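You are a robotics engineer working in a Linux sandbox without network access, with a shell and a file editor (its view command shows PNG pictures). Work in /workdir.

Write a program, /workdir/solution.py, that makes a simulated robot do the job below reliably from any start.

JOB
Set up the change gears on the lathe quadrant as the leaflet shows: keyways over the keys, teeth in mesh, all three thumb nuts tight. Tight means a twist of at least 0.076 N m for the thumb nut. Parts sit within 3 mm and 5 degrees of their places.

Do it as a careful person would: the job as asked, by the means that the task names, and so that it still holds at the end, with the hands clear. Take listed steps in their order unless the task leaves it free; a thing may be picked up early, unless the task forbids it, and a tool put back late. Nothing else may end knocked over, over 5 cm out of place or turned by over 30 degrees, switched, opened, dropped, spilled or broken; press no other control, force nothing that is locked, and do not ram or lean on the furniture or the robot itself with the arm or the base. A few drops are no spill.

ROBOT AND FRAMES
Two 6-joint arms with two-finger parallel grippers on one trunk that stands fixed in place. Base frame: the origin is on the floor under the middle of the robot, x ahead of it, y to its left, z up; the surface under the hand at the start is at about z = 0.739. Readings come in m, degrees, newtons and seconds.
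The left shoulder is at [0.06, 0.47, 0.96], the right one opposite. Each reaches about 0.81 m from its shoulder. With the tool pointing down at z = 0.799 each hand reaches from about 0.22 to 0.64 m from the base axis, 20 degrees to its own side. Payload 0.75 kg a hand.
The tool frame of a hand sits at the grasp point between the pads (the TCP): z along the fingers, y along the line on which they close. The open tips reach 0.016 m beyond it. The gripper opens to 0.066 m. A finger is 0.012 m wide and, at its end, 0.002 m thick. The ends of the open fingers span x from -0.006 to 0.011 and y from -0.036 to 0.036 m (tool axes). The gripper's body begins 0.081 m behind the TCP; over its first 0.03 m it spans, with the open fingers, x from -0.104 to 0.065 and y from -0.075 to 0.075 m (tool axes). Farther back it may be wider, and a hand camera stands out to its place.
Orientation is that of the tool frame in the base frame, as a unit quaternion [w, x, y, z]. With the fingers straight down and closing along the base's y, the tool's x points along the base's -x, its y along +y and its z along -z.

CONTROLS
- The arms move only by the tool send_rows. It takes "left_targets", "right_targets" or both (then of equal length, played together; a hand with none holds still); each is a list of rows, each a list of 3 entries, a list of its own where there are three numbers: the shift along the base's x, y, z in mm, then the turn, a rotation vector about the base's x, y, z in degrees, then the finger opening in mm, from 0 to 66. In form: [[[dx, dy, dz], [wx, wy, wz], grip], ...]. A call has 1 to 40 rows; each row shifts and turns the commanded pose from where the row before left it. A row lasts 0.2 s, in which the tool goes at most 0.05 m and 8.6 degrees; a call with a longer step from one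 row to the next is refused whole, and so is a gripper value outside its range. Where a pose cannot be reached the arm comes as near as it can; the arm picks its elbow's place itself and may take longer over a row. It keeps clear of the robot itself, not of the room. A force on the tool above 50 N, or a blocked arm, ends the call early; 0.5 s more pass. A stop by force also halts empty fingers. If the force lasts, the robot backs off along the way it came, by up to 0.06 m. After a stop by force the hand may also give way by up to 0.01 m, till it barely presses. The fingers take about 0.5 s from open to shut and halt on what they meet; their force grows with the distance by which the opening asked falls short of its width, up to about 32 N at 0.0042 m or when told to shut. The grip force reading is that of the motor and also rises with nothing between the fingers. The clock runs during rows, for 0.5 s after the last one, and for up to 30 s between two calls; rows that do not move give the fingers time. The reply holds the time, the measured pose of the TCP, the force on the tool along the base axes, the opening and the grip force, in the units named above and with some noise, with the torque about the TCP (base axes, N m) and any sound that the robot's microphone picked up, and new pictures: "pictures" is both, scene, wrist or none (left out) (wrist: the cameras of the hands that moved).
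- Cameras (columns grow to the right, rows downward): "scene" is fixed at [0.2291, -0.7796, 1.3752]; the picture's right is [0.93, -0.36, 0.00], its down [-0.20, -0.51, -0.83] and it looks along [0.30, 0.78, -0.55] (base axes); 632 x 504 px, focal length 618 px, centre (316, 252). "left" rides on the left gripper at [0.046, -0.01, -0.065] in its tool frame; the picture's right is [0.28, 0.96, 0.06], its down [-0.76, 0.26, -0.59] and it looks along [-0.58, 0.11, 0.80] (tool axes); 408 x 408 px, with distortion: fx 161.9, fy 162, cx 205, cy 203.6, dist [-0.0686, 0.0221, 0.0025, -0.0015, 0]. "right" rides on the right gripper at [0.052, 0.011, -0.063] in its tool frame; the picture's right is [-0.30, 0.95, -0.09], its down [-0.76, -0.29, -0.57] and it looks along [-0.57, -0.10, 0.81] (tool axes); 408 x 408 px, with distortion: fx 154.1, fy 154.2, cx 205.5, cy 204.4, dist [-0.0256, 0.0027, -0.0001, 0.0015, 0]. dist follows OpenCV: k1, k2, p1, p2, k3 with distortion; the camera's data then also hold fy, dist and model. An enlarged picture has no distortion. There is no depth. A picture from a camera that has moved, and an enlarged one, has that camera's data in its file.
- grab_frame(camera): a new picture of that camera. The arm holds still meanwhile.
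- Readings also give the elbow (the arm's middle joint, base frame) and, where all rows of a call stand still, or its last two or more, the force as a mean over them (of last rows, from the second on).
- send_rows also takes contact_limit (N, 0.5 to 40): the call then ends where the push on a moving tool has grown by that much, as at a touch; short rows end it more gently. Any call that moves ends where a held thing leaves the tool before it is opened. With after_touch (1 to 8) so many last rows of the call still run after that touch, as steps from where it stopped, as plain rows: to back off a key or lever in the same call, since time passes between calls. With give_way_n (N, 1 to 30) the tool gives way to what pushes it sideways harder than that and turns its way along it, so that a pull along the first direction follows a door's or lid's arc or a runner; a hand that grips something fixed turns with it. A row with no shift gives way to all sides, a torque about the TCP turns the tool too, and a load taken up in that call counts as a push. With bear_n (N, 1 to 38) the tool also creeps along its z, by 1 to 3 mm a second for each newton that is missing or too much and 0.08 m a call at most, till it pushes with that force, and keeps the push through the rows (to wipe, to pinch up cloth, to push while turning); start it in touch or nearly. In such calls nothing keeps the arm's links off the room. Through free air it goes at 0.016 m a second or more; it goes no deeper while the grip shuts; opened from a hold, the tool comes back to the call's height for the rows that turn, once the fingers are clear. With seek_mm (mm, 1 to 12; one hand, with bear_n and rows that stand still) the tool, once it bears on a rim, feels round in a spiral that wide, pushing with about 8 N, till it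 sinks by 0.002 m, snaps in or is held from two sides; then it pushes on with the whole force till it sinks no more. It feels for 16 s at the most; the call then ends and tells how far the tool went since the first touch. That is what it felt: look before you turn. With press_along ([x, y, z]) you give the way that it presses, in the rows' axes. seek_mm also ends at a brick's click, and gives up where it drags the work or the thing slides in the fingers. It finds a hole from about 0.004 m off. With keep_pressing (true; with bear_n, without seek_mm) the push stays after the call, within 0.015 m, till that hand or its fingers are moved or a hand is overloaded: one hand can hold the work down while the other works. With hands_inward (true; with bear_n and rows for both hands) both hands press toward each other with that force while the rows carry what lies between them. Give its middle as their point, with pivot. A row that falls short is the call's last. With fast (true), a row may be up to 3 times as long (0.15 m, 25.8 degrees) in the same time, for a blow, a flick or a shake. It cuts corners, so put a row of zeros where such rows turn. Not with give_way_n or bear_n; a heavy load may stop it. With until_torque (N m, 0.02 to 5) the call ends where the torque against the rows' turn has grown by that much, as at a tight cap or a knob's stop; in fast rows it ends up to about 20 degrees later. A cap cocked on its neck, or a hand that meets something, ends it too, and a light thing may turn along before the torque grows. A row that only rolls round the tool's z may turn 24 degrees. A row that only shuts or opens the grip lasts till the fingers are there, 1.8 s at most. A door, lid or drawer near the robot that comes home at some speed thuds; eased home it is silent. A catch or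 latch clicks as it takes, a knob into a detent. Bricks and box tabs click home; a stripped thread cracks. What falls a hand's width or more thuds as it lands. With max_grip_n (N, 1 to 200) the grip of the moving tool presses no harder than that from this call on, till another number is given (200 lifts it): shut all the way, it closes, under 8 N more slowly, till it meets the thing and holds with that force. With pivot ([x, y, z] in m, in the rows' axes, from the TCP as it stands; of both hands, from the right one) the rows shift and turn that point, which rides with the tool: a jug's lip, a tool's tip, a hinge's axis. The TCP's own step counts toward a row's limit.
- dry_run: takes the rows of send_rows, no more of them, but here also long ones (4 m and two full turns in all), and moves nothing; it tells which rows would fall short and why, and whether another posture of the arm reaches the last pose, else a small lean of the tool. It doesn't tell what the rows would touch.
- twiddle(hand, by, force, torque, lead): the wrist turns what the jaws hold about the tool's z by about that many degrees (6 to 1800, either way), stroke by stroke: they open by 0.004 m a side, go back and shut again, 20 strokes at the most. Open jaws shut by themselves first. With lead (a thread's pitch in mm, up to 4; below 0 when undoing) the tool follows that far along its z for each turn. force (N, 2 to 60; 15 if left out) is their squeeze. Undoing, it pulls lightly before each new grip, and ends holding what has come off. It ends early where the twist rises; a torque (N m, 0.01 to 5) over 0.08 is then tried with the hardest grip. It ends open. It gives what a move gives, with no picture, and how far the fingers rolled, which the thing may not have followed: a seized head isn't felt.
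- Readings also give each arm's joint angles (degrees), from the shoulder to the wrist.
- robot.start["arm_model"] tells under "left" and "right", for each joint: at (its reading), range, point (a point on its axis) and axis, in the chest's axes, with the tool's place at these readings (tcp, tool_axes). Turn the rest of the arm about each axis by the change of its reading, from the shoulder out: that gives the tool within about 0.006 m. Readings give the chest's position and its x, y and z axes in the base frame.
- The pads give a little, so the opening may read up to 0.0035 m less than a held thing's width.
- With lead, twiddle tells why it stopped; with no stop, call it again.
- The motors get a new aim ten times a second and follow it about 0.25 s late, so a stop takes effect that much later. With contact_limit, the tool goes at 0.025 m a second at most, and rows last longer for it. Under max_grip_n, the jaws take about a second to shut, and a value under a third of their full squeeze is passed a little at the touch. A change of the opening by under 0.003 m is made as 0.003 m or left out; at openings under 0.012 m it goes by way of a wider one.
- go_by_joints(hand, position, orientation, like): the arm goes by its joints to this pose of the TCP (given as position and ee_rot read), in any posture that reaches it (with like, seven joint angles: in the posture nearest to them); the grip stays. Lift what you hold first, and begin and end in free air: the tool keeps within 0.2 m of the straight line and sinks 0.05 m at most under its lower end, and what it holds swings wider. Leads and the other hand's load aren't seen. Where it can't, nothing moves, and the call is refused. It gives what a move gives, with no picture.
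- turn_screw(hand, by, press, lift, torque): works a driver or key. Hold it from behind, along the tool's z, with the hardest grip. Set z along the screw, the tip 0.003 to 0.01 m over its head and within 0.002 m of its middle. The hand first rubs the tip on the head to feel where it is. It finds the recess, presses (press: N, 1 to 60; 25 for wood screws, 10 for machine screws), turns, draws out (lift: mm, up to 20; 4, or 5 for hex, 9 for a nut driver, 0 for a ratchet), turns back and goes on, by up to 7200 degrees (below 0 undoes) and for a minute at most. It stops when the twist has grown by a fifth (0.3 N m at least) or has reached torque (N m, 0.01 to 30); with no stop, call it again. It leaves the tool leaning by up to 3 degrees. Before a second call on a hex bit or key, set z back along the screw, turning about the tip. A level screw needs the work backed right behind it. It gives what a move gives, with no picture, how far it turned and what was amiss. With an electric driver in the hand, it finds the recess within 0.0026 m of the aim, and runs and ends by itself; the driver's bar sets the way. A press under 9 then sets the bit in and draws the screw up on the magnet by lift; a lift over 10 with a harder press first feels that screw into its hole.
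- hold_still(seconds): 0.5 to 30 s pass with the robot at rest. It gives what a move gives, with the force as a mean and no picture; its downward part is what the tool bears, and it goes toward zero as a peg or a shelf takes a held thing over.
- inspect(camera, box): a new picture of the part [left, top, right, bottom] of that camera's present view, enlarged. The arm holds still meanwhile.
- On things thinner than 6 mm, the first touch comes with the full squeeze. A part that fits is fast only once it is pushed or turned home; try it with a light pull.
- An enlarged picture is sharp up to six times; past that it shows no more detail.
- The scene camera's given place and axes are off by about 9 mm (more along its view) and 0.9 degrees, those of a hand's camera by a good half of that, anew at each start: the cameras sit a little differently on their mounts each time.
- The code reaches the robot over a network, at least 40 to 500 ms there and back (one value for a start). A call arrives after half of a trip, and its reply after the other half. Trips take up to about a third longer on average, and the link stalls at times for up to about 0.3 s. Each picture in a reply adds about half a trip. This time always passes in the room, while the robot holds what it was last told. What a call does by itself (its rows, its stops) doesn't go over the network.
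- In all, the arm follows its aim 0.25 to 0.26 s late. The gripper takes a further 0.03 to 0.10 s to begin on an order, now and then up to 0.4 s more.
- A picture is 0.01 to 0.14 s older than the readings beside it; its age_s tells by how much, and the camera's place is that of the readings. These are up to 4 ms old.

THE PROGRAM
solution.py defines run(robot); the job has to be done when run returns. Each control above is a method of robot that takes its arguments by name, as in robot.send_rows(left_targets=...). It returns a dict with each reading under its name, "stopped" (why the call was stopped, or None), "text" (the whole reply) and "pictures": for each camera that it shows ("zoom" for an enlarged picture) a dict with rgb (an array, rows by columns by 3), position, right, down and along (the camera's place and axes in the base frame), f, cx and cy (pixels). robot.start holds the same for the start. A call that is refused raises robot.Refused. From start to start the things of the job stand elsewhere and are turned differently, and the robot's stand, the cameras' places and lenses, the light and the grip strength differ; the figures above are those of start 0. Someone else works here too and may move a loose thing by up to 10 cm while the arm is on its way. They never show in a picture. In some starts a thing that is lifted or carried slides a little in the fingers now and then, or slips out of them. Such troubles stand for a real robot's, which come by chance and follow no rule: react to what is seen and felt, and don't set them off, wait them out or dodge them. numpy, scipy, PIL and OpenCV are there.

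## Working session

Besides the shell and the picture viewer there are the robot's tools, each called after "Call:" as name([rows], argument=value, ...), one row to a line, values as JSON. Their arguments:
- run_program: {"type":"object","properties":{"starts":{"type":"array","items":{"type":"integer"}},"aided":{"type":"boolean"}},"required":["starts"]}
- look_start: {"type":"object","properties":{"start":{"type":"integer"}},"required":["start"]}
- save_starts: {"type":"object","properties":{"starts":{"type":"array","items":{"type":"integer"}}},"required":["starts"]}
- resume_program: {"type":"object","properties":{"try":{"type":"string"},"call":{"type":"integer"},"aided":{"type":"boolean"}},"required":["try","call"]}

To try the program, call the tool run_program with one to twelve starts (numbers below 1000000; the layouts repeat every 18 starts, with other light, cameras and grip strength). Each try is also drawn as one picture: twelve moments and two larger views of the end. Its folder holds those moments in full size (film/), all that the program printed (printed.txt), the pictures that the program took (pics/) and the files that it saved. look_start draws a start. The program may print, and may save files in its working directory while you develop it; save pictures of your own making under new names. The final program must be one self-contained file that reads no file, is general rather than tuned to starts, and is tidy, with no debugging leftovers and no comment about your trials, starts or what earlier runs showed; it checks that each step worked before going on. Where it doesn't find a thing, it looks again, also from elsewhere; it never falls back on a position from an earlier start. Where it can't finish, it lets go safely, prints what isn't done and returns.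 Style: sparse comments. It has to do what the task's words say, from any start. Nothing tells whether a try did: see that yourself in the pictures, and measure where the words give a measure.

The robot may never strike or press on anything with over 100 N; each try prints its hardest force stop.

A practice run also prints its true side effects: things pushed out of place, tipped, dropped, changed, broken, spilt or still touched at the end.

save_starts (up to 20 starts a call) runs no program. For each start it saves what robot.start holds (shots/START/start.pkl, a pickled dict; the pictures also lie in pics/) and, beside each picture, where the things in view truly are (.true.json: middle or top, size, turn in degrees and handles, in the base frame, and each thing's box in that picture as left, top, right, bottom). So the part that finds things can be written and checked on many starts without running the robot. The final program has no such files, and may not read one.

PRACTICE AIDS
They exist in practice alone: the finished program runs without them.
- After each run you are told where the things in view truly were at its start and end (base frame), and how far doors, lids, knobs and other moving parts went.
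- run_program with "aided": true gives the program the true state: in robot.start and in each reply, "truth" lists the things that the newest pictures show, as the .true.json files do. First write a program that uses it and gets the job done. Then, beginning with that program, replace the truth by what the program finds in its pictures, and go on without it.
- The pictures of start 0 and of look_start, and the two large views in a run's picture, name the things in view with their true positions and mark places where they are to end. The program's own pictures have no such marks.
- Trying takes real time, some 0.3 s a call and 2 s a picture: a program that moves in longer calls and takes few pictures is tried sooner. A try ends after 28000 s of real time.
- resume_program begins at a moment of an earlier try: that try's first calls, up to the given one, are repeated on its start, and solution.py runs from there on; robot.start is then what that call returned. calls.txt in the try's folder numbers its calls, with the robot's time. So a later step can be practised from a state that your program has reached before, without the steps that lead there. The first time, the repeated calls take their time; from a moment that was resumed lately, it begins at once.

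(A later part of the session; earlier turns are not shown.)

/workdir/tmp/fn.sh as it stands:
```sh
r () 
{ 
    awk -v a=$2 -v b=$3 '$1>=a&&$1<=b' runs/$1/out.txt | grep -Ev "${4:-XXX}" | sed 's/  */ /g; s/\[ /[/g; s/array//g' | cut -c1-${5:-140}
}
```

Call:
run_program(starts=[26,27,36,39,40,48,46,42,43,49,50,51], aided=true)

```text
start 26: the program ran to its end; ended at 1908 s after 1305 calls; force stops 0; side effects: none; picture: runs/047_start26/film.png
truly, at the start (base frame, m): lathe quadrant middle [0.483, -0.041, 0.776], turned -78.0 degrees; keyed bush middle [0.363, 0.357, 0.762], turned 71.0 degrees; keyed bush middle [0.415, 0.15, 0.762], turned 173.0 degrees; keyed bush middle [0.44, 0.23, 0.774], turned 163.0 degrees; small steel gear middle [0.609, -0.284, 0.774], turned 51.0 degrees; large iron gear middle [0.58, -0.375, 0.774], turned 103.0 degrees; small brass gear middle [0.603, 0.345, 0.774], turned 136.0 degrees; large fibre gear middle [0.608, 0.25, 0.774], turned 87.0 degrees; gear spacer middle [0.53, 0.294, 0.774], turned 155.0 degrees; gear spacer middle [0.522, -0.306, 0.774], turned 162.0 degrees; thumb nut middle [0.465, -0.221, 0.769], turned 18.0 degrees; thumb nut middle [0.371, -0.178, 0.757], turned 9.0 degrees; thumb nut middle [0.592, -0.117, 0.757], turned -176.0 degrees; gear parts board middle [0.539, 0.294, 0.761], turned -87.0 degrees; gear parts board middle [0.531, -0.309, 0.761], turned -108.0 degrees
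truly, at the end (base frame, m): lathe quadrant middle [0.486, -0.041, 0.776], turned -78.0 degrees; keyed bush middle [0.479, -0.052, 0.781], turned -82.0 degrees; keyed bush middle [0.467, 0.036, 0.781], turned -75.0 degrees; keyed bush middle [0.493, -0.005, 0.781], turned -81.0 degrees; small steel gear middle [0.467, 0.036, 0.777], turned -75.0 degrees; large iron gear middle [0.493, -0.005, 0.777], turned -80.0 degrees; small brass gear middle [0.493, -0.005, 0.788], turned -80.0 degrees; large fibre gear middle [0.479, -0.052, 0.788], turned -81.0 degrees; gear spacer middle [0.467, 0.036, 0.788], turned -74.0 degrees; thumb nut middle [0.493, -0.005, 0.801], turned -146.0 degrees; thumb nut middle [0.467, 0.036, 0.801], turned -160.0 degrees; thumb nut middle [0.48, -0.052, 0.801], turned -65.0 degrees; gear parts board middle [0.531, -0.309, 0.761], turned -108.0 degrees; gear parts board middle [0.539, 0.294, 0.761], turned -87.0 degrees; brown postal box left side middle [0.311, -0.742, 0.751], turned to 0.0 degrees (shut 90.0, open 0.0); brown postal box left front ear middle [0.219, -0.744, 0.751], turned to 0.0 degrees (shut 90.0, open 0.0)
truly, parts that move: brown postal box left side turns from 90 (shut) to 0 (open) degrees: 0 at the start, 0 to 0 on the way, 0 at the end; brown postal box left back ear turns from 90 (shut) to 0 (open) degrees: 0 at the start, 0 to 0 on the way, 0 at the end; brown postal box left lid wing turns from 90 (shut) to 0 (open) degrees: 0 at the start, 0 to 0 on the way, 0 at the end; brown postal box left front ear turns from 90 (shut) to 0 (open) degrees: 0 at the start, 0 to 0 on the way, 0 at the end

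start 27: the program ran to its end; ended at 2288 s after 1633 calls; force stops 1, the hardest at 54 N; side effects: none; picture: runs/047_start27/film.png
truly, at the start (base frame, m): lathe quadrant middle [0.544, -0.04, 0.771], turned -125.0 degrees; keyed bush middle [0.416, 0.061, 0.759], turned -94.0 degrees; keyed bush middle [0.454, 0.34, 0.77], turned -6.0 degrees; keyed bush middle [0.454, 0.217, 0.77], turned 36.0 degrees; small steel gear middle [0.613, 0.299, 0.772], turned 176.0 degrees; large iron gear middle [0.643, -0.366, 0.772], turned -34.0 degrees; small brass gear middle [0.633, -0.27, 0.772], turned 170.0 degrees; large fibre gear middle [0.605, 0.203, 0.772], turned -148.0 degrees; gear spacer middle [0.532, 0.257, 0.772], turned 176.0 degrees; gear spacer middle [0.562, -0.326, 0.772], turned -174.0 degrees; thumb nut middle [0.463, -0.26, 0.766], turned 99.0 degrees; thumb nut middle [0.323, -0.114, 0.754], turned -132.0 degrees; thumb nut middle [0.516, -0.208, 0.754], turned 14.0 degrees; gear parts board middle [0.571, -0.325, 0.759], turned -84.0 degrees
truly, at the end (base frame, m): lathe quadrant middle [0.548, -0.039, 0.771], turned -125.0 degrees; keyed bush middle [0.587, 0.021, 0.776], turned -125.0 degrees; keyed bush middle [0.537, -0.042, 0.776], turned -128.0 degrees; keyed bush middle [0.576, -0.022, 0.776], turned -126.0 degrees; small steel gear middle [0.587, 0.021, 0.772], turned -124.0 degrees; large iron gear middle [0.576, -0.022, 0.772], turned -126.0 degrees; small brass gear middle [0.576, -0.022, 0.782], turned -126.0 degrees; large fibre gear middle [0.537, -0.042, 0.782], turned -127.0 degrees; gear spacer middle [0.537, -0.041, 0.772], turned -128.0 degrees; gear spacer middle [0.588, 0.021, 0.782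], turned -125.0 degrees; thumb nut middle [0.537, -0.042, 0.794], turned 4.0 degrees; thumb nut middle [0.587, 0.021, 0.794], turned -90.0 degrees; thumb nut middle [0.576, -0.022, 0.794], turned 26.0 degrees; gear parts board middle [0.571, -0.325, 0.759], turned -84.0 degrees; gear parts board middle [0.542, 0.256, 0.759], turned -94.0 degrees; brown postal box left front ear middle [0.234, -0.775, 0.749], turned to 0.0 degrees (shut 90.0, open 0.0)
truly, parts that move: brown postal box left front ear turns from 90 (shut) to 0 (open) degrees: 0 at the start, 0 to 0 on the way, 0 at the end; brown postal box left side turns from 90 (shut) to 0 (open) degrees: 0 at the start, 0 to 0 on the way, 0 at the end

start 36: the program ran to its end; ended at 2088 s after 1373 calls; force stops 1, the hardest at 50 N; side effects: none; picture: runs/047_start36/film.png
truly, at the start (base frame, m): lathe quadrant middle [0.55, 0.023, 0.765], turned -81.0 degrees; keyed bush middle [0.62, 0.425, 0.763], turned -94.0 degrees; keyed bush middle [0.436, 0.304, 0.763], turned 60.0 degrees; keyed bush middle [0.465, 0.25, 0.763], turned 175.0 degrees; small steel gear middle [0.619, -0.295, 0.764], turned -100.0 degrees; large iron gear middle [0.626, -0.396, 0.764], turned 123.0 degrees; small brass gear middle [0.617, 0.378, 0.764], turned -93.0 degrees; large fibre gear middle [0.617, 0.278, 0.764], turned -58.0 degrees; gear spacer middle [0.537, 0.328, 0.764], turned 180.0 degrees; gear spacer middle [0.542, -0.351, 0.764], turned -176.0 degrees; thumb nut middle [0.462, -0.278, 0.758], turned -136.0 degrees; thumb nut middle [0.627, -0.218, 0.746], turned -31.0 degrees; thumb nut middle [0.471, -0.201, 0.746], turned -59.0 degrees; gear parts board middle [0.547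, 0.328, 0.751], turned -90.0 degrees; gear parts board middle [0.552, -0.35, 0.751], turned -86.0 degrees
truly, at the end (base frame, m): lathe quadrant middle [0.55, 0.024, 0.765], turned -81.0 degrees; keyed bush middle [0.543, 0.013, 0.77], turned -84.0 degrees; keyed bush middle [0.559, 0.06, 0.77], turned -81.0 degrees; keyed bush middle [0.535, 0.103, 0.77], turned -80.0 degrees; small steel gear middle [0.535, 0.103, 0.766], turned -81.0 degrees; large iron gear middle [0.559, 0.06, 0.766], turned -80.0 degrees; small brass gear middle [0.559, 0.06, 0.777], turned -82.0 degrees; large fibre gear middle [0.543, 0.013, 0.777], turned -84.0 degrees; gear spacer middle [0.535, 0.103, 0.777], turned -80.0 degrees; thumb nut middle [0.559, 0.06, 0.791], turned -176.0 degrees; thumb nut middle [0.543, 0.014, 0.791], turned 43.0 degrees; thumb nut middle [0.535, 0.103, 0.791], turned -97.0 degrees; gear parts board middle [0.552, -0.35, 0.751], turned -86.0 degrees; gear parts board middle [0.546, 0.328, 0.751], turned -90.0 degrees; brown postal box left side middle [0.369, -0.757, 0.74], turned to 0.0 degrees (shut 90.0, open 0.0)
truly, parts that move: brown postal box left lid wing turns from 90 (shut) to 0 (open) degrees: 0 at the start, 0 to 0 on the way, 0 at the end; brown postal box left side turns from 90 (shut) to 0 (open) degrees: 0 at the start, 0 to 0 on the way, 0 at the end

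start 39: the program ran to its end; ended at 2106 s after 1456 calls; force stops 1, the hardest at 51 N; side effects: none; picture: runs/047_start39/film.png
truly, at the start (base frame, m): lathe quadrant middle [0.511, -0.031, 0.774], turned -91.0 degrees; keyed bush middle [0.458, 0.154, 0.773], turned -144.0 degrees; keyed bush middle [0.606, 0.355, 0.773], turned -15.0 degrees; keyed bush middle [0.425, 0.206, 0.773], turned -87.0 degrees; small steel gear middle [0.622, -0.291, 0.774], turned -6.0 degrees; large iron gear middle [0.578, 0.221, 0.774], turned 92.0 degrees; small brass gear middle [0.568, 0.324, 0.774], turned 37.0 degrees; large fibre gear middle [0.629, -0.394, 0.774], turned -50.0 degrees; gear spacer middle [0.491, 0.265, 0.774], turned -175.0 degrees; gear spacer middle [0.543, -0.348, 0.774], turned -176.0 degrees; thumb nut middle [0.484, -0.281, 0.768], turned -150.0 degrees; thumb nut middle [0.542, -0.428, 0.768], turned -150.0 degrees; thumb nut middle [0.394, -0.429, 0.761], turned -88.0 degrees; gear parts board middle [0.501, 0.266, 0.761], turned -85.0 degrees; gear parts board middle [0.554, -0.347, 0.761], turned -86.0 degrees
truly, at the end (base frame, m): lathe quadrant middle [0.513, -0.03, 0.774], turned -91.0 degrees; keyed bush middle [0.513, 0.049, 0.779], turned -95.0 degrees; keyed bush middle [0.505, -0.039, 0.779], turned -94.0 degrees; keyed bush middle [0.528, 0.003, 0.779], turned -89.0 degrees; small steel gear middle [0.512, 0.049, 0.775], turned -95.0 degrees; large iron gear middle [0.528, 0.003, 0.775], turned -88.0 degrees; small brass gear middle [0.528, 0.003, 0.786], turned -88.0 degrees; large fibre gear middle [0.505, -0.039, 0.786], turned -95.0 degrees; gear spacer middle [0.505, -0.039, 0.775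], turned -94.0 degrees; gear spacer middle [0.513, 0.049, 0.786], turned -94.0 degrees; thumb nut middle [0.512, 0.049, 0.799], turned 153.0 degrees; thumb nut middle [0.505, -0.039, 0.799], turned 154.0 degrees; thumb nut middle [0.528, 0.003, 0.799], turned 152.0 degrees; gear parts board middle [0.501, 0.266, 0.761], turned -85.0 degrees; gear parts board middle [0.553, -0.348, 0.761], turned -86.0 degrees; brown postal box left side middle [0.333, -0.774, 0.75], turned to 0.0 degrees (shut 90.0, open 0.0)
truly, parts that move: brown postal box left lid wing turns from 90 (shut) to 0 (open) degrees: 0 at the start, 0 to 0 on the way, 0 at the end; brown postal box left side turns from 90 (shut) to 0 (open) degrees: 0 at the start, 0 to 0 on the way, 0 at the end

start 40: the program ran to its end; ended at 2298 s after 1423 calls; force stops 0; side effects: none; picture: runs/047_start40/film.png
truly, at the start (base frame, m): lathe quadrant middle [0.544, 0.021, 0.77], turned -95.0 degrees; keyed bush middle [0.649, 0.345, 0.771], turned 80.0 degrees; keyed bush middle [0.35, 0.302, 0.758], turned 118.0 degrees; keyed bush middle [0.42, 0.223, 0.771], turned 90.0 degrees; small steel gear middle [0.585, 0.323, 0.773], turned 142.0 degrees; large iron gear middle [0.58, 0.22, 0.773], turned 133.0 degrees; small brass gear middle [0.659, -0.288, 0.773], turned -11.0 degrees; large fibre gear middle [0.638, -0.389, 0.773], turned 95.0 degrees; gear spacer middle [0.5, 0.275, 0.773], turned 177.0 degrees; gear spacer middle [0.568, -0.322, 0.773], turned 168.0 degrees; thumb nut middle [0.492, -0.239, 0.766], turned -176.0 degrees; thumb nut middle [0.407, -0.113, 0.754], turned -8.0 degrees; thumb nut middle [0.461, -0.281, 0.766], turned -22.0 degrees; gear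 parts board middle [0.51, 0.275, 0.76], turned -93.0 degrees
truly, at the end (base frame, m): lathe quadrant middle [0.547, 0.024, 0.77], turned -97.0 degrees; keyed bush middle [0.538, 0.017, 0.775], turned -100.0 degrees; keyed bush middle [0.563, 0.052, 0.775], turned -98.0 degrees; keyed bush middle [0.554, 0.094, 0.775], turned -95.0 degrees; small steel gear middle [0.553, 0.094, 0.772], turned -96.0 degrees; large iron gear middle [0.563, 0.052, 0.772], turned -98.0 degrees; small brass gear middle [0.564, 0.052, 0.781], turned -98.0 degrees; large fibre gear middle [0.538, 0.017, 0.781], turned -100.0 degrees; gear spacer middle [0.538, 0.017, 0.772], turned -100.0 degrees; gear spacer middle [0.553, 0.094, 0.781], turned -96.0 degrees; thumb nut middle [0.563, 0.052, 0.793], turned -95.0 degrees; thumb nut middle [0.554, 0.094, 0.793], turned 51.0 degrees; thumb nut middle [0.538, 0.017, 0.793], turned 67.0 degrees; gear parts board middle [0.509, 0.275, 0.76], turned -93.0 degrees; gear parts board middle [0.578, -0.324, 0.76], turned -102.0 degrees; brown postal box left side middle [0.378, -0.765, 0.749], turned to 0.0 degrees (shut 90.0, open 0.0)
truly, parts that move: brown postal box left side turns from 90 (shut) to 0 (open) degrees: 0 at the start, 0 to 0 on the way, 0 at the end; brown postal box left back ear turns from 90 (shut) to 0 (open) degrees: 0 at the start, 0 to 0 on the way, 0 at the end; brown postal box left lid wing turns from 90 (shut) to 0 (open) degrees: 0 at the start, 0 to 0 on the way, 0 at the end

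start 48: the program ran to its end; ended at 6029 s after 3592 calls; force stops 0; side effects: none; picture: runs/047_start48/film.png
truly, at the start (base frame, m): lathe quadrant middle [0.56, -0.066, 0.757], turned -82.0 degrees; keyed bush middle [0.47, 0.257, 0.756], turned 134.0 degrees; keyed bush middle [0.438, 0.045, 0.743], turned -23.0 degrees; keyed bush middle [0.42, 0.189, 0.756], turned 12.0 degrees; small steel gear middle [0.673, -0.343, 0.757], turned 151.0 degrees; large iron gear middle [0.675, -0.446, 0.757], turned -39.0 degrees; small brass gear middle [0.607, 0.263, 0.757], turned 58.0 degrees; large fibre gear middle [0.586, 0.161, 0.757], turned -71.0 degrees; gear spacer middle [0.515, 0.228, 0.757], turned -68.0 degrees; gear spacer middle [0.591, -0.396, 0.757], turned 56.0 degrees; thumb nut middle [0.51, -0.346, 0.751], turned -157.0 degrees; thumb nut middle [0.44, -0.177, 0.738], turned -153.0 degrees; thumb nut middle [0.432, -0.348, 0.743], turned -91.0 degrees; gear parts board middle [0.602, -0.396, 0.743], turned -89.0 degrees; gear parts board middle [0.526, 0.226, 0.743], turned -101.0 degrees
truly, at the end (base frame, m): lathe quadrant middle [0.56, -0.067, 0.757], turned -83.0 degrees; keyed bush middle [0.553, -0.077, 0.762], turned -87.0 degrees; keyed bush middle [0.57, -0.031, 0.762], turned -81.0 degrees; keyed bush middle [0.548, 0.013, 0.762], turned -85.0 degrees; small steel gear middle [0.548, 0.012, 0.758], turned -86.0 degrees; large iron gear middle [0.57, -0.032, 0.758], turned -81.0 degrees; small brass gear middle [0.57, -0.032, 0.769], turned -81.0 degrees; large fibre gear middle [0.553, -0.078, 0.769], turned -87.0 degrees; gear spacer middle [0.553, -0.077, 0.758], turned -87.0 degrees; gear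 spacer middle [0.548, 0.013, 0.769], turned -83.0 degrees; thumb nut middle [0.553, -0.077, 0.783], turned -101.0 degrees; thumb nut middle [0.548, 0.013, 0.783], turned 129.0 degrees; thumb nut middle [0.571, -0.031, 0.783], turned 102.0 degrees; gear parts board middle [0.525, 0.226, 0.743], turned -101.0 degrees; gear parts board middle [0.599, -0.396, 0.743], turned -89.0 degrees
truly, parts that move: brown postal box left lid wing turns from 90 (shut) to 0 (open) degrees: 0 at the start, 0 to 0 on the way, 0 at the end

start 46: the program ran to its end; ended at 2527 s after 1471 calls; force stops 0; side effects: none; picture: runs/047_start46/film.png
truly, at the start (base frame, m): lathe quadrant middle [0.541, 0.028, 0.759], turned -73.0 degrees; keyed bush middle [0.437, 0.255, 0.746], turned -109.0 degrees; keyed bush middle [0.492, 0.33, 0.757], turned -41.0 degrees; keyed bush middle [0.515, 0.265, 0.757], turned 43.0 degrees; small steel gear middle [0.676, 0.377, 0.758], turned -78.0 degrees; large iron gear middle [0.629, -0.31, 0.758], turned 101.0 degrees; small brass gear middle [0.617, -0.216, 0.758], turned -49.0 degrees; large fibre gear middle [0.666, 0.283, 0.758], turned -90.0 degrees; gear spacer middle [0.596, 0.338, 0.758], turned -104.0 degrees; gear spacer middle [0.548, -0.273, 0.758], turned -173.0 degrees; thumb nut middle [0.461, -0.243, 0.753], turned 45.0 degrees; thumb nut middle [0.433, -0.069, 0.741], turned 173.0 degrees; thumb nut middle [0.428, -0.164, 0.746], turned -168.0 degrees; gear parts board middle [0.557, -0.271, 0.745], turned -83.0 degrees; gear parts board middle [0.605, 0.337, 0.745], turned -96.0 degrees
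truly, at the end (base frame, m): lathe quadrant middle [0.537, 0.027, 0.759], turned -75.0 degrees; keyed bush middle [0.516, 0.103, 0.765], turned -78.0 degrees; keyed bush middle [0.532, 0.016, 0.765], turned -79.0 degrees; keyed bush middle [0.543, 0.063, 0.765], turned -73.0 degrees; small steel gear middle [0.516, 0.103, 0.761], turned -79.0 degrees; large iron gear middle [0.543, 0.062, 0.761], turned -73.0 degrees; small brass gear middle [0.543, 0.063, 0.771], turned -74.0 degrees; large fibre gear middle [0.532, 0.016, 0.771], turned -80.0 degrees; gear spacer middle [0.516, 0.102, 0.771], turned -78.0 degrees; gear spacer middle [0.532, 0.016, 0.761], turned -79.0 degrees; thumb nut middle [0.532, 0.016, 0.785], turned -126.0 degrees; thumb nut middle [0.516, 0.103, 0.785], turned -5.0 degrees; thumb nut middle [0.543, 0.063, 0.785], turned 21.0 degrees; brown postal box left front ear middle [0.207, -0.685, 0.735], turned to 0.0 degrees (shut 90.0, open 0.0); brown postal box left side middle [0.298, -0.691, 0.735], turned to 0.0 degrees (shut 90.0, open 0.0); brown postal box left back ear middle [0.388, -0.696, 0.735], turned to 0.0 degrees (shut 90.0, open 0.0)
truly, parts that move: brown postal box left side turns from 90 (shut) to 0 (open) degrees: 0 at the start, 0 to 0 on the way, 0 at the end; brown postal box left back ear turns from 90 (shut) to 0 (open) degrees: 0 at the start, 0 to 0 on the way, 0 at the end; brown postal box left front ear turns from 90 (shut) to 0 (open) degrees: 0 at the start, 0 to 0 on the way, 0 at the end

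start 42: the program ran to its end; ended at 2183 s after 1365 calls; force stops 0; side effects: none; picture: runs/047_start42/film.png
truly, at the start (base frame, m): lathe quadrant middle [0.596, -0.023, 0.772], turned -73.0 degrees; keyed bush middle [0.604, 0.424, 0.76], turned 38.0 degrees; keyed bush middle [0.541, 0.129, 0.76], turned -5.0 degrees; keyed bush middle [0.437, 0.231, 0.773], turned -34.0 degrees; small steel gear middle [0.59, 0.332, 0.775], turned 154.0 degrees; large iron gear middle [0.588, 0.229, 0.775], turned 136.0 degrees; small brass gear middle [0.617, -0.223, 0.775], turned -58.0 degrees; large fibre gear middle [0.646, -0.322, 0.775], turned -107.0 degrees; gear spacer middle [0.507, 0.282, 0.775], turned 1.0 degrees; gear spacer middle [0.553, -0.296, 0.775], turned -163.0 degrees; thumb nut middle [0.444, -0.256, 0.768], turned 163.0 degrees; thumb nut middle [0.471, -0.422, 0.768], turned 45.0 degrees; thumb nut middle [0.538, -0.223, 0.768], turned -117.0 degrees; gear parts board middle [0.562, -0.293, 0.762], turned -73.0 degrees; gear parts board middle [0.517, 0.282, 0.762], turned -91.0 degrees
truly, at the end (base frame, m): lathe quadrant middle [0.599, -0.027, 0.772], turned -72.0 degrees; keyed bush middle [0.595, -0.037, 0.777], turned -75.0 degrees; keyed bush middle [0.603, 0.006, 0.777], turned -73.0 degrees; keyed bush middle [0.576, 0.04, 0.777], turned -69.0 degrees; small steel gear middle [0.575, 0.04, 0.774], turned -69.0 degrees; large iron gear middle [0.603, 0.006, 0.774], turned -73.0 degrees; small brass gear middle [0.603, 0.005, 0.783], turned -73.0 degrees; large fibre gear middle [0.595, -0.037, 0.783], turned -75.0 degrees; gear spacer middle [0.575, 0.039, 0.783], turned -70.0 degrees; thumb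 nut middle [0.576, 0.04, 0.795], turned 12.0 degrees; thumb nut middle [0.595, -0.037, 0.795], turned -83.0 degrees; thumb nut middle [0.602, 0.006, 0.795], turned 51.0 degrees; gear parts board middle [0.518, 0.282, 0.762], turned -91.0 degrees; gear parts board middle [0.561, -0.294, 0.762], turned -73.0 degrees; brown postal box left front ear middle [0.268, -0.764, 0.751], turned to 0.0 degrees (shut 90.0, open 0.0); brown postal box left side middle [0.36, -0.761, 0.751], turned to 0.0 degrees (shut 90.0, open 0.0)
truly, parts that move: brown postal box left front ear turns from 90 (shut) to 0 (open) degrees: 0 at the start, 0 to 0 on the way, 0 at the end; brown postal box left side turns from 90 (shut) to 0 (open) degrees: 0 at the start, 0 to 0 on the way, 0 at the end; brown postal box left back ear turns from 90 (shut) to 0 (open) degrees: 0 at the start, 0 to 0 on the way, 0 at the end

start 43: the program ran to its end; ended at 2231 s after 1355 calls; force stops 0; side effects: none; picture: runs/047_start43/film.png
truly, at the start (base frame, m): lathe quadrant middle [0.529, -0.007, 0.768], turned -59.0 degrees; keyed bush middle [0.497, 0.246, 0.768], turned -51.0 degrees; keyed bush middle [0.432, 0.299, 0.768], turned -171.0 degrees; keyed bush middle [0.468, 0.166, 0.768], turned -174.0 degrees; small steel gear middle [0.618, 0.31, 0.77], turned -154.0 degrees; large iron gear middle [0.634, 0.208, 0.77], turned 25.0 degrees; small brass gear middle [0.596, -0.267, 0.77], turned -179.0 degrees; large fibre gear middle [0.598, -0.37, 0.77], turned -99.0 degrees; gear spacer middle [0.545, 0.245, 0.77], turned -135.0 degrees; gear spacer middle [0.515, -0.32, 0.77], turned -179.0 degrees; thumb nut middle [0.436, -0.239, 0.764], turned 69.0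 degrees; thumb nut middle [0.391, -0.224, 0.764], turned -164.0 degrees; thumb nut middle [0.416, -0.28, 0.764], turned 33.0 degrees; gear parts board middle [0.525, -0.32, 0.757], turned -89.0 degrees; gear parts board middle [0.555, 0.247, 0.757], turned -81.0 degrees
truly, at the end (base frame, m): lathe quadrant middle [0.534, -0.012, 0.768], turned -57.0 degrees; keyed bush middle [0.532, -0.023, 0.773], turned -59.0 degrees; keyed bush middle [0.493, 0.048, 0.773], turned -61.0 degrees; small steel gear middle [0.493, 0.048, 0.77], turned -61.0 degrees; large iron gear middle [0.528, 0.022, 0.77], turned -54.0 degrees; small brass gear middle [0.528, 0.021, 0.779], turned -55.0 degrees; large fibre gear middle [0.532, -0.023, 0.779], turned -62.0 degrees; gear spacer middle [0.493, 0.048, 0.779], turned -60.0 degrees; gear spacer middle [0.532, -0.023, 0.77], turned -59.0 degrees; thumb nut middle [0.528, 0.021, 0.792], turned -92.0 degrees; thumb nut middle [0.493, 0.048, 0.792], turned 17.0 degrees; thumb nut middle [0.532, -0.023, 0.792], turned -135.0 degrees; gear parts board middle [0.525, -0.32, 0.757], turned -89.0 degrees; gear parts board middle [0.553, 0.247, 0.757], turned -80.0 degrees; brown postal box left side middle [0.315, -0.773, 0.746], turned to 0.0 degrees (shut 90.0, open 0.0); brown postal box left back ear middle [0.405, -0.777, 0.746], turned to 0.0 degrees (shut 90.0, open 0.0)
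truly, parts that move: brown postal box left side turns from 90 (shut) to 0 (open) degrees: 0 at the start, 0 to 0 on the way, 0 at the end; brown postal box left back ear turns from 90 (shut) to 0 (open) degrees: 0 at the start, 0 to 0 on the way, 0 at the end

start 49: the program ran to its end; ended at 2792 s after 1730 calls; force stops 0; side effects: gears nut a on the floor; picture: runs/047_start49/film.png
truly, at the start (base frame, m): lathe quadrant middle [0.46, -0.097, 0.77], turned -80.0 degrees; keyed bush middle [0.532, 0.307, 0.769], turned 11.0 degrees; keyed bush middle [0.589, 0.346, 0.756], turned -118.0 degrees; keyed bush middle [0.503, 0.153, 0.769], turned 90.0 degrees; small steel gear middle [0.606, -0.307, 0.77], turned -175.0 degrees; large iron gear middle [0.595, -0.41, 0.77], turned 132.0 degrees; small brass gear middle [0.66, 0.248, 0.77], turned 166.0 degrees; large fibre gear middle [0.647, 0.146, 0.77], turned -175.0 degrees; gear spacer middle [0.572, 0.207, 0.77], turned 173.0 degrees; gear spacer middle [0.519, -0.349, 0.77], turned 174.0 degrees; thumb nut middle [0.433, -0.279, 0.764], turned 20.0 degrees; thumb nut middle [0.396, -0.485, 0.751], turned 104.0 degrees; thumb nut middle [0.674, -0.342, 0.764], turned -112.0 degrees; gear parts board middle [0.529, -0.35, 0.756], turned -96.0 degrees; gear parts board middle [0.582, 0.206, 0.756], turned -97.0 degrees; gear leaflet middle [0.804, -0.096, 0.876], turned -95.0 degrees
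truly, at the end (base frame, m): lathe quadrant middle [0.296, -0.039, 0.77], turned -80.0 degrees; keyed bush middle [0.305, -0.002, 0.775], turned -81.0 degrees; keyed bush middle [0.289, -0.049, 0.775], turned -83.0 degrees; keyed bush middle [0.28, 0.041, 0.775], turned -81.0 degrees; small steel gear middle [0.28, 0.04, 0.771], turned -80.0 degrees; large iron gear middle [0.305, -0.003, 0.771], turned -82.0 degrees; small brass gear middle [0.305, -0.003, 0.782], turned -82.0 degrees; large fibre gear middle [0.289, -0.049, 0.782], turned -83.0 degrees; gear spacer middle [0.28, 0.041, 0.782], turned -82.0 degrees; thumb nut middle [0.28, 0.041, 0.796], turned -102.0 degrees; thumb nut middle [0.305, -0.002, 0.796], turned 73.0 degrees; gear parts board middle [0.529, -0.35, 0.756], turned -96.0 degrees; brown postal box left side middle [0.253, -0.789, 0.745], turned to 0.0 degrees (shut 90.0, open 0.0); brown postal box left front ear middle [0.162, -0.781, 0.745], turned to 0.0 degrees (shut 90.0, open 0.0); gear parts board middle [0.582, 0.206, 0.756], turned -97.0 degrees; brown postal box left back ear middle [0.343, -0.797, 0.745], turned to 0.0 degrees (shut 90.0, open 0.0)
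truly, parts that move: brown postal box left side turns from 90 (shut) to 0 (open) degrees: 0 at the start, 0 to 0 on the way, 0 at the end; brown postal box left front ear turns from 90 (shut) to 0 (open) degrees: 0 at the start, 0 to 0 on the way, 0 at the end; brown postal box left lid wing turns from 90 (shut) to 0 (open) degrees: 0 at the start, 0 to 0 on the way, 0 at the end; brown postal box left back ear turns from 90 (shut) to 0 (open) degrees: 0 at the start, 0 to 0 on the way, 0 at the end

start 50: the program ran to its end; ended at 2327 s after 1421 calls; force stops 0; side effects: none; picture: runs/047_start50/film.png
truly, at the start (base frame, m): lathe quadrant middle [0.532, 0.023, 0.757], turned -82.0 degrees; keyed bush middle [0.631, 0.408, 0.755], turned 71.0 degrees; keyed bush middle [0.414, 0.146, 0.743], turned -15.0 degrees; keyed bush middle [0.411, 0.289, 0.755], turned -157.0 degrees; small steel gear middle [0.574, 0.415, 0.756], turned 54.0 degrees; large iron gear middle [0.578, 0.312, 0.756], turned -85.0 degrees; small brass gear middle [0.65, -0.191, 0.756], turned 35.0 degrees; large fibre gear middle [0.668, -0.292, 0.756], turned -6.0 degrees; gear spacer middle [0.494, 0.361, 0.756], turned -146.0 degrees; gear spacer middle [0.578, -0.256, 0.756], turned -170.0 degrees; thumb nut middle [0.499, -0.224, 0.75], turned -134.0 degrees; thumb nut middle [0.465, -0.373, 0.75], turned 157.0 degrees; thumb nut middle [0.433, -0.032, 0.738], turned -170.0 degrees; gear parts board middle [0.588, -0.254, 0.742], turned -80.0 degrees; gear parts board middle [0.504, 0.361, 0.742], turned -88.0 degrees
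truly, at the end (base frame, m): lathe quadrant middle [0.531, 0.022, 0.757], turned -82.0 degrees; keyed bush middle [0.523, 0.011, 0.762], turned -86.0 degrees; keyed bush middle [0.518, 0.103, 0.762], turned -74.0 degrees; keyed bush middle [0.541, 0.058, 0.762], turned -87.0 degrees; small steel gear middle [0.517, 0.103, 0.758], turned -75.0 degrees; large iron gear middle [0.541, 0.059, 0.758], turned -87.0 degrees; small brass gear middle [0.541, 0.058, 0.769], turned -87.0 degrees; large fibre gear middle [0.523, 0.011, 0.769], turned -83.0 degrees; gear spacer middle [0.518, 0.102, 0.769], turned -73.0 degrees; gear spacer middle [0.523, 0.011, 0.758], turned -86.0 degrees; thumb nut middle [0.541, 0.058, 0.783], turned 64.0 degrees; thumb nut middle [0.523, 0.011, 0.783], turned 12.0 degrees; thumb nut middle [0.517, 0.103, 0.783], turned -68.0 degrees; gear parts board middle [0.504, 0.361, 0.742], turned -88.0 degrees; brown postal box left front ear middle [0.31, -0.728, 0.732], turned to 0.0 degrees (shut 90.0, open 0.0); brown postal box left side middle [0.402, -0.72, 0.732], turned to 0.0 degrees (shut 90.0, open 0.0)
truly, parts that move: brown postal box left front ear turns from 90 (shut) to 0 (open) degrees: 0 at the start, 0 to 0 on the way, 0 at the end; brown postal box left side turns from 90 (shut) to 0 (open) degrees: 0 at the start, 0 to 0 on the way, 0 at the end; brown postal box left back ear turns from 90 (shut) to 0 (open) degrees: 0 at the start, 0 to 0 on the way, 0 at the end

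start 51: the program ran to its end; ended at 2631 s after 1601 calls; force stops 0; side effects: none; picture: runs/047_start51/film.png
truly, at the start (base frame, m): lathe quadrant middle [0.57, -0.002, 0.76], turned -109.0 degrees; keyed bush middle [0.433, 0.048, 0.747], turned -11.0 degrees; keyed bush middle [0.464, 0.359, 0.747], turned 127.0 degrees; keyed bush middle [0.526, 0.234, 0.758], turned 170.0 degrees; small steel gear middle [0.608, -0.212, 0.759], turned 175.0 degrees; large iron gear middle [0.68, 0.238, 0.759], turned 174.0 degrees; small brass gear middle [0.692, 0.334, 0.759], turned -37.0 degrees; large fibre gear middle [0.63, -0.307, 0.759], turned -20.0 degrees; gear spacer middle [0.609, 0.296, 0.759], turned -39.0 degrees; gear spacer middle [0.544, -0.277, 0.759], turned -167.0 degrees; thumb nut middle [0.446, -0.246, 0.753], turned 82.0 degrees; thumb nut middle [0.42, -0.069, 0.742], turned -32.0 degrees; thumb nut middle [0.446, -0.325, 0.753], turned -66.0 degrees; gear parts board middle [0.619, 0.295, 0.746], turned -97.0 degrees; gear parts board middle [0.553, -0.275, 0.746], turned -77.0 degrees
truly, at the end (base frame, m): lathe quadrant middle [0.57, 0.0, 0.76], turned -109.0 degrees; keyed bush middle [0.595, 0.077, 0.766], turned -113.0 degrees; keyed bush middle [0.559, -0.007, 0.766], turned -112.0 degrees; keyed bush middle [0.596, 0.027, 0.766], turned -107.0 degrees; small steel gear middle [0.595, 0.077, 0.762], turned -112.0 degrees; large iron gear middle [0.596, 0.028, 0.762], turned -107.0 degrees; small brass gear middle [0.596, 0.028, 0.773], turned -109.0 degrees; large fibre gear middle [0.559, -0.007, 0.773], turned -111.0 degrees; gear spacer middle [0.596, 0.077, 0.773], turned -113.0 degrees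; thumb nut middle [0.596, 0.028, 0.787], turned -25.0 degrees; thumb nut middle [0.595, 0.077, 0.787], turned -159.0 degrees; thumb nut middle [0.559, -0.006, 0.787], turned -148.0 degrees; brown postal box left front ear middle [0.192, -0.702, 0.735], turned to 0.0 degrees (shut 90.0, open 0.0); brown postal box left side middle [0.283, -0.711, 0.735], turned to 0.0 degrees (shut 90.0, open 0.0); brown postal box left back ear middle [0.372, -0.72, 0.735], turned to 0.0 degrees (shut 90.0, open 0.0); gear parts board middle [0.553, -0.275, 0.746], turned -77.0 degrees
truly, parts that move: brown postal box left side turns from 90 (shut) to 0 (open) degrees: 0 at the start, 0 to 0 on the way, 0 at the end; brown postal box left back ear turns from 90 (shut) to 0 (open) degrees: 0 at the start, 0 to 0 on the way, 0 at the end; brown postal box left lid wing turns from 90 (shut) to 0 (open) degrees: 0 at the start, 0 to 0 on the way, 0 at the end; brown postal box left front ear turns from 90 (shut) to 0 (open) degrees: 0 at the start, 0 to 0 on the way, 0 at the end
```

```bash
cd /workdir && tmp/s 047
```

```text
== 047_start26
569 [10 mount fibre gear C] stopped in row 28 (left hand): the held thing left the tool; the commanded pose 
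1305 DONE
1305 time 2943.23
== 047_start27
818 [10 mount fibre gear C] stopped in row 17 (left hand): the held thing left the tool; the commanded pose 
970 [12 mount thumb nut A] the fingers missed the thumb nut
1633 DONE
1633 time 3551.68
== 047_start36
1373 DONE
1373 time 3915.35
== 047_start39
1456 DONE
1456 time 3405.21
== 047_start40
388 [6 mount iron gear B] stopped in row 6 (left hand): the held thing left the tool; the commanded pose i
1423 DONE
1423 time 3680.53
== 047_start42
927 [13 mount thumb nut B] the thumb nut has moved
1365 DONE
1365 time 3667.78
== 047_start43
238 [5 mount bush C 16.4] the bush has moved
1344 [15 put_back   ] stopped in row 1 (right hand): the held thing left the tool; the commanded pose 
1355 DONE
1355 time 3636.19
== 047_start46
1374 [15 put_back   ] the fingers missed the wall of the boss
1406 [15 put_back   ] the fingers missed the wall of the boss
1471 DONE
1471 time 4010.86
== 047_start48
156 [1 draw_near   ] the fingers missed the wall of the boss
1222 [13 mount thumb nut B] the thumb nut does not go over stud B
1366 [13 mount thumb nut B] the thumb nut does not go over stud B
1367 [13 mount thumb nut B] stopped in row 6 (right hand): the arm was blocked; the commanded pose is now th
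1368 [13 mount thumb nut B] stopped in row 7 (right hand): the held thing left the tool; the commanded pose 
1691 [14 mount thumb nut C] the thumb nut does not go over stud C
1810 [14 mount thumb nut C] the thumb nut does not go over stud C
1941 [14 mount thumb nut C] the thumb nut does not go over stud C
2059 [14 mount thumb nut C] the thumb nut does not go over stud C
2178 [14 mount thumb nut C] the thumb nut does not go over stud C
2302 [14 mount thumb nut C] the thumb nut does not go over stud C
2429 [14 mount thumb nut C] the thumb nut does not go over stud C
2555 [14 mount thumb nut C] the thumb nut does not go over stud C
2691 [14 mount thumb nut C] the thumb nut does not go over stud C
2833 [14 mount thumb nut C] the thumb nut does not go over stud C
2958 [14 mount thumb nut C] the thumb nut does not go over stud C
3078 [14 mount thumb nut C] the thumb nut does not go over stud C
3197 [14 mount thumb nut C] the thumb nut does not go over stud C
3592 DONE
3592 time 13768.66
== 047_start49
234 [5 mount bush C 16.4] the bush has moved
339 [6 mount iron gear B] stopped in row 18 (right hand): the held thing left the tool; the commanded pose
862 [12 mount thumb nut A] the fingers missed the thumb nut
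994 [12 mount thumb nut A] the fingers missed the thumb nut
1440 [14 mount thumb nut C] the thumb nut is not where it was
    raise Failure(f"no {kind.name} can be found")
<run_path>.Failure: no thumb nut can be found
1730 time 3568.89
== 047_start50
212 [3 mount bush A 16.4] the bush has moved
1421 DONE
1421 time 3552.09
== 047_start51
186 [1 draw_near   ] stopped in row 1 (left hand): the held thing left the tool; the commanded pose i
264 [4 mount bush B 16.4] the bush is not where it was
1601 DONE
1601 time 4214.67
```

```bash
cd /workdir && . tmp/fn.sh; r 047_start48 1560 1700 'lower|keyed' 190 | head -70
```

```text
1560 wind 238 0.08 -0.02 23.90 F1 q-83 nut 286,-18 776 y-149 t0
1561 wind 245 0.08 0.07 23.90 F-1 q-83 nut 286,-18 776 y-156 t0
1562 wind 252 0.08 0.06 23.90 F0 q-83 nut 286,-18 776 y-163 t0
1563 wind 259 0.08 0.15 23.90 F-0 q-83 nut 286,-18 776 y-170 t0
1564 wind 261.50 0.08 0.12 23.90 F-0 q-83 nut 286,-18 776 y-172 t0
1567 look right quadrant 0.44 seen 0.65 inn [0.2 -0.3 0.1 0.1 -0.2 -0. ] err [4.8 -3.5 0.6 -0.7]
1568 measure right thumb nut 0.68 seen 1.00 inn [0.5 0.4 -0.8 -0. -0.3 -0. ] err [5.2 -3.3 -1.5 171.4]
1575 wind 3 0.08 0.16 23.80 F-1 q-83 nut 286,-19 776 y-175 t0
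1576 wind 5.50 0.08 0.56 23.80 F-0 q-83 nut 286,-19 776 y-176 t0
1578 CK 14 mount thumb nut C 39.9
1583 look right thumb nut 0.65 seen 1.00 inn [-2.7 1.5 3.5 -0.1 0.7 0.3] err [4.4 -3.4 -1.3 157.3]
1583 flip 0.44 0.14
1583 plan thumb nut right 0.20 [(0, 0.77, 7), (0, 0.75, -28)]
1587 look right thumb nut 0.67 seen 1.00 inn [0.1 0.2 0.2 0.1 0.4 0. ] err [4.6 -3.2 -1.3 157.3]
1590 look right thumb nut 0.72 seen 1.00 inn [-0.2 -0.2 -0.3 -0. 0.3 -0. ] err [4.4 -3.4 -1.7 157.3]
1594 close_in [-0.1 0.4 -0.5 0. -0. 0.1]
1595 clasp 23.80 25.36
1598 measure right thumb nut 0.72 seen 0.73 inn [0.1 0.4 -0.4 0.1 0. -0. ] err [4.2 -4.2 -2.3 157.3]
1598 hold [-0.3 0.5 0.5 -0.1 -0.1 -0.1]
1601 measure right thumb nut 0.63 seen 0.71 inn [0.3 -0.2 -0.2 -0.2 -0.5 -0. ] err [5.2 -3. -0.5 158. ]
1601 hold [0.2 -0.2 -0.3 0.6 0.2 -0. ]
1602 look right quadrant 0.55 seen 0.68 inn [0.3 0.2 -0.3 0.2 0.1 0.2] err [5. -2.4 0.2 -0.5]
1607 thread thumb nut C 0 49.18 47.60 F9 q-83 nut 267,-64 784 y8 t0
1608 coax 0.70 [0.1 -0. -0.3 0.2 -0.1 0.1]
1609 coax 1.00 [0.1 0. -0.3 0.1 -0.3 0.2]
1610 coax 1.30 [0.1 -0.1 -0.6 0.2 -0.1 -0.1]
1612 measure right thumb nut 0.66 seen 0.71 inn [-0.1 -0.7 1.5 -0.5 -0.1 -0. ] err [5.7 -3.8 -1. 156.9]
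1612 hold [0.1 0.1 -0.4 0.2 0.4 0. ]
1613 look right quadrant 0.52 seen 0.66 inn [0.1 0. 0.1 0.2 0. -0. ] err [5. -2.6 0.4 -0.6]
1618 thread thumb nut C 1 49.08 47.60 F11 q-83 nut 267,-65 784 y8 t0
1619 coax 0.70 [-0. -0.2 -0.2 0. 0.1 0.2]
1620 coax 1.00 [-0. -0.1 -0.3 0. -0.1 0.3]
1621 coax 1.30 [-0.1 -0.2 -0.4 -0.1 -0.2 0.5]
1623 measure right thumb nut 0.69 seen 0.71 inn [-0.2 -0.2 2.7 -0.3 -0.1 0. ] err [5. -3.2 -0.6 156. ]
1623 hold [0.1 -0.1 -0.3 0.4 0.3 -0.1]
1624 look right quadrant 0.52 seen 0.65 inn [-0.3 0.3 0.1 0.2 0. 0.1] err [4.8 -2.3 0.5 -0.5]
1635 thread thumb nut C 2 49.23 47.60 F10 q-84 nut 268,-64 784 y11 t1
1636 coax 0.70 [-0.1 -0.2 -0.2 -0.1 -0. -0. ]
1637 coax 1.00 [0. -0.1 -0.2 -0.1 -0. 0.3]
1638 coax 1.30 [-0.1 -0.2 -0.2 -0.1 0.1 0.1]
1640 measure right thumb nut 0.68 seen 0.72 inn [-0.4 -0.8 0. -1. 0.6 0. ] err [5. -4. -0.7 154.9]
1640 hold [0.4 0.1 -0. -0.5 0.9 -0. ]
1641 look right quadrant 0.53 seen 0.64 inn [0. 0. -0.1 0.3 0. -0. ] err [4.8 -3.3 0.3 0.5]
1647 thread thumb nut C 3 49.17 47.60 F9 q-84 nut 268,-64 784 y11 t0
1648 coax 0.70 [0.5 0. -0.2 -0.1 -0.1 0.1]
1649 coax 1.00 [0.2 0.2 -0.2 -0.1 -0.3 0.6]
1650 coax 1.30 [0.3 0.1 -0.3 -0.1 -0.1 0.4]
1652 measure right thumb nut 0.71 seen 0.71 inn [-0.1 -0.6 0.5 -0.4 0.4 -0. ] err [4.8 -3.1 -0.4 155.8]
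1652 hold [0.2 0.1 -0.2 -0.2 0.3 -0.1]
1653 look right quadrant 0.52 seen 0.65 inn [0. 0.1 0.1 0.2 0. -0. ] err [4.8 -3.3 0.4 0.4]
1657 thread thumb nut C 4 49.44 47.60 F9 q-84 nut 267,-64 784 y11 t1
1658 coax 0.70 [0.2 -0.6 -0.3 -0.2 -0. 0.2]
1659 coax 1.00 [0.1 -0.2 -0.3 -0.1 0. 0.2]
1660 coax 1.30 [-0. 0.1 -0.3 -0.1 0. 0.4]
1662 measure right thumb nut 0.67 seen 0.72 inn [0. -0. -0. -0.3 -0.4 0. ] err [5.3 -3.4 -0.9 155.9]
1662 hold [-0.1 -0.2 0.2 0.5 0.2 -0.1]
1663 look right quadrant 0.52 seen 0.67 inn [-0. 0.3 -0.1 0.2 0. 0. ] err [4.8 -3.1 0.3 0.4]
1667 thread thumb nut C 5 49.22 47.60 F12 q-84 nut 267,-64 784 y11 t0
1668 coax 0.70 [0.1 -0.4 -0.4 -0.1 -0.1 0. ]
1669 coax 1.00 [0.1 -0.3 -0.4 -0.2 -0.1 0.3]
1670 coax 1.30 [-0. -0.5 -0.7 -0.1 -0. -0.1]
1672 measure right thumb nut 0.69 seen 0.71 inn [-0.6 0.7 5.1 -0. 0.1 -0. ] err [4.8 -3.3 -1.1 156.5]
1672 hold [-0.2 0.1 -0.3 -0. 0.3 -0. ]
1673 look right quadrant 0.54 seen 0.67 inn [-0. -0.4 0. 0.2 0. 0. ] err [4.7 -3.6 0.3 0.5]
1677 thread thumb nut C 6 49.31 47.60 F12 q-84 nut 267,-64 784 y10 t0
1678 coax 0.70 [-0.2 0.1 -0.3 -0.1 -0. 0.2]
1679 coax 1.00 [-0.2 -0. -0.3 -0.1 -0. 0.1]
1680 coax 1.30 [-0.2 -0. -0.5 -0. 0. 0.3]
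1682 measure right thumb nut 0.68 seen 0.71 inn [0.7 0.7 4.9 -0.1 -0.2 0. ] err [5. -3.2 -0.8 157.1]
1682 hold [-0.1 -0.1 -0.3 0.2 0.3 -0. ]
```

```bash
cd /workdir && . tmp/fn.sh; r 047_start49 835 1000 'lower|keyed|wind' 190 | head -80
```

```text
837 thread thumb nut A 0 48.43 47.60 F3 q-80 nut 280,44 794 y161 t17
841 TEXT ['heard: thud']
842 TEXT ['heard: thud']
844 look right quadrant 0.54 seen 0.86 inn [-0.6 0. -0.4 -0.1 0.1 0.1] err [0.5 -0.5 1.2 -0.1]
845 measure right thumb nut 0.28 seen 1.00 inn [-2.2 -2.8 -2.6 1.2 -0.9 -0. ] err [-117.7 521.8 49.8 175. ]
846 measure right thumb nut 0.64 seen 1.00 inn [-2.2 -2.8 -10.9 1.6 -1.2 0.8] err [-117.6 521.8 41.1 175.8]
849 look left thumb nut 0.67 seen 1.00 inn [-4.7 1.2 -9.8 0.1 0.2 -3.2] err [-117.1 528.1 42.2 -159.8]
849 flip 0.51 0.17
849 plan thumb nut left 30.00 [(0, 0.8, 3)]
853 look left thumb nut 0.59 seen 1.00 inn [-0.2 -0.4 -5.5 -0. -0. -0.4] err [-117.7 528. 39.1 -160.3]
856 look left thumb nut 0.45 seen 1.00 inn [-0.8 0.6 -1.6 -0.1 0. -0.1] err [-119. 529.2 39.7 -160.5]
861 close_in [1.1 -0.8 1.1 -0.2 -0.1 0.3]
862 SETBACK the fingers missed the thumb nut
883 look left quadrant 0.63 seen 0.97 inn [0.4 0.2 0.2 -0.2 0. -0. ] err [0.7 -0.1 2.7 -0.2]
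887 id left [241. 19. 759.] 0.32 thumb nut 1.00 [-155.1 504.1 19.1 77.4]
888 id left [241. 38. 759.] 0.34 thumb nut 1.00 [-156.5 522.3 13.7 77.4]
889 id left [242. 37. 775.] 0.33 thumb nut 1.00 [-154.3 521. 29.6 77.4]
890 id left [243. 21. 775.] 0.36 thumb nut 1.00 [-153.5 505.4 30. 77.4]
891 id left [245. 22. 788.] 0.36 thumb nut 1.00 [-153.5 505.4 30.1 77.3]
892 id left [258. 23. 788.] 0.28 thumb nut 1.00 [-137. 508.9 50.6 77.5]
893 id left [311. -115. 753.] 0.13 thumb nut 0.91 [-85.4 373.3 13.1 -14.6]
894 id left [256. 19. 759.] 0.26 thumb nut 1.00 [-139.9 505.1 20.5 77.3]
895 id left [244. 36. 788.] 0.32 thumb nut 1.00 [-154.2 520.9 30.6 77.4]
896 id left [261. 21. 775.] 0.31 thumb nut 1.00 [-138.9 506.1 28.5 77.4]
897 id left [260. 36. 775.] 0.13 thumb nut 1.00 [-138.5 519.2 39.5 77.4]
898 id left [308. -93. 765.] 0.16 thumb nut 1.00 [-88.1 390.9 19.6 166.2]
901 look right quadrant 0.57 seen 0.93 inn [-0.6 -0.5 -0.1 -0.3 -0.1 -0.1] err [0.1 -0.5 2.4 -0.2]
905 id right [243. 16. 775.] 0.36 thumb nut 1.00 [-155.5 503.7 20.8 77.4]
906 id right [243. 23. 789.] 0.30 thumb nut 1.00 [-154.4 509. 46.5 77.4]
907 id right [260. 26. 789.] 0.27 thumb nut 1.00 [-139. 508.9 47.9 77.4]
908 id right [259. 31. 775.] 0.26 thumb nut 1.00 [-140. 515.2 32.8 77.4]
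909 id right [241. 20. 759.] 0.37 thumb nut 1.00 [-155.5 503.8 20.6 77.3]
910 id right [244. 20. 802.] 0.29 thumb nut 1.00 [-153.9 506.3 53.1 77.4]
911 id right [241. 38. 759.] 0.31 thumb nut 1.00 [-156.4 520.5 19. 77.4]
912 id right [255. 20. 759.] 0.31 thumb nut 1.00 [-140.1 504.5 20.2 77.4]
913 id right [255. 35. 759.] 0.14 thumb nut 1.00 [-141.5 518. 18.9 77.4]
914 id right [271. 13. 802.] 0.20 thumb nut 0.89 [-123.7 499.1 59.5 77.4]
915 id right [244. 8. 789.] 0.32 thumb nut 1.00 [-153.8 500. 38.5 77.4]
916 id right [258. 10. 802.] 0.22 thumb nut 1.00 [-138.1 496.2 57.7 76.7]
936 id scene [736. -288. 757.] 0.41 thumb nut 90 [62.4 45. 10.1 -155.8]
940 look right thumb nut 0.53 seen 1.00 inn [1.7 -5.3 -4.3 0.4 -0.2 -0. ] err [2.3 3.1 2.5 -104. ]
940 flip 0.35 0.12
940 plan thumb nut right 0.52 [(0, 0.56, 19), (0, 0.92, -29)]
945 look right thumb nut 0.60 seen 1.00 inn [0.1 -0.2 0.2 0.3 0.2 -0.1] err [2.4 2.9 2.7 -104.1]
949 look right thumb nut 0.62 seen 1.00 inn [0.2 -0.3 -0.2 0.2 -0. -0. ] err [2.6 2.6 2.5 -104.2]
954 close_in [-0.3 -0.2 0.9 -0.2 0.2 -0.2]
955 clasp 24.20 25.28
958 measure right thumb nut 0.64 seen 0.79 inn [0.8 -0.5 -0.1 0.2 -0. 0. ] err [2.4 2.8 1.9 -104. ]
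958 hold [-1. -0.4 0.2 -0.2 -0. 0. ]
961 measure right thumb nut 0.68 seen 0.79 inn [-0.4 -0.1 -0.2 -0. 0.2 0. ] err [0.4 -1.4 0.8 -104. ]
961 hold [-0.2 -0.1 0.3 -0. -0.1 0. ]
962 look right quadrant 0.53 seen 0.41 inn [0.7 -0.6 -0. -0.2 0. -0. ] err [0.8 -1. 2.5 -0.2]
970 thread thumb nut A 0 48.49 47.60 F4 q-80 nut 280,47 793 y-36 t20
977 look right quadrant 0.54 seen 0.85 inn [-0.3 -0. -0.1 -0.2 0.1 0.1] err [0.5 -0.8 2.4 -0.1]
978 measure right thumb nut 0.30 seen 1.00 inn [-2.2 -2.8 -1.5 1.1 -1.6 0. ] err [-103.7 -13.5 51.6 104.1]
979 measure right thumb nut 0.65 seen 1.00 inn [-2.2 -2.7 -10.3 1.5 -1.3 1.2] err [-103.6 -13.4 42.4 105.3]
982 look left thumb nut 0.66 seen 1.00 inn [-5.1 3.6 -9.7 0.1 0.1 -2.1] err [-103.2 -7. 43. 180. ]
982 flip 0.50 0.21
982 plan thumb nut left 30.13 [(0, 0.8, -27)]
986 look left thumb nut 0.64 seen 1.00 inn [1.3 0.4 -5.4 0. 0.1 0.2] err [-102.2 -6.2 39.9 -179.8]
989 look left thumb nut 0.61 seen 1.00 inn [0.2 -0.3 -3.3 0.1 0.3 1. ] err [-102.1 -6. 38.6 -179.6]
993 close_in [0.2 0.4 0.1 0. 0.1 0.2]
994 SETBACK the fingers missed the thumb nut
```

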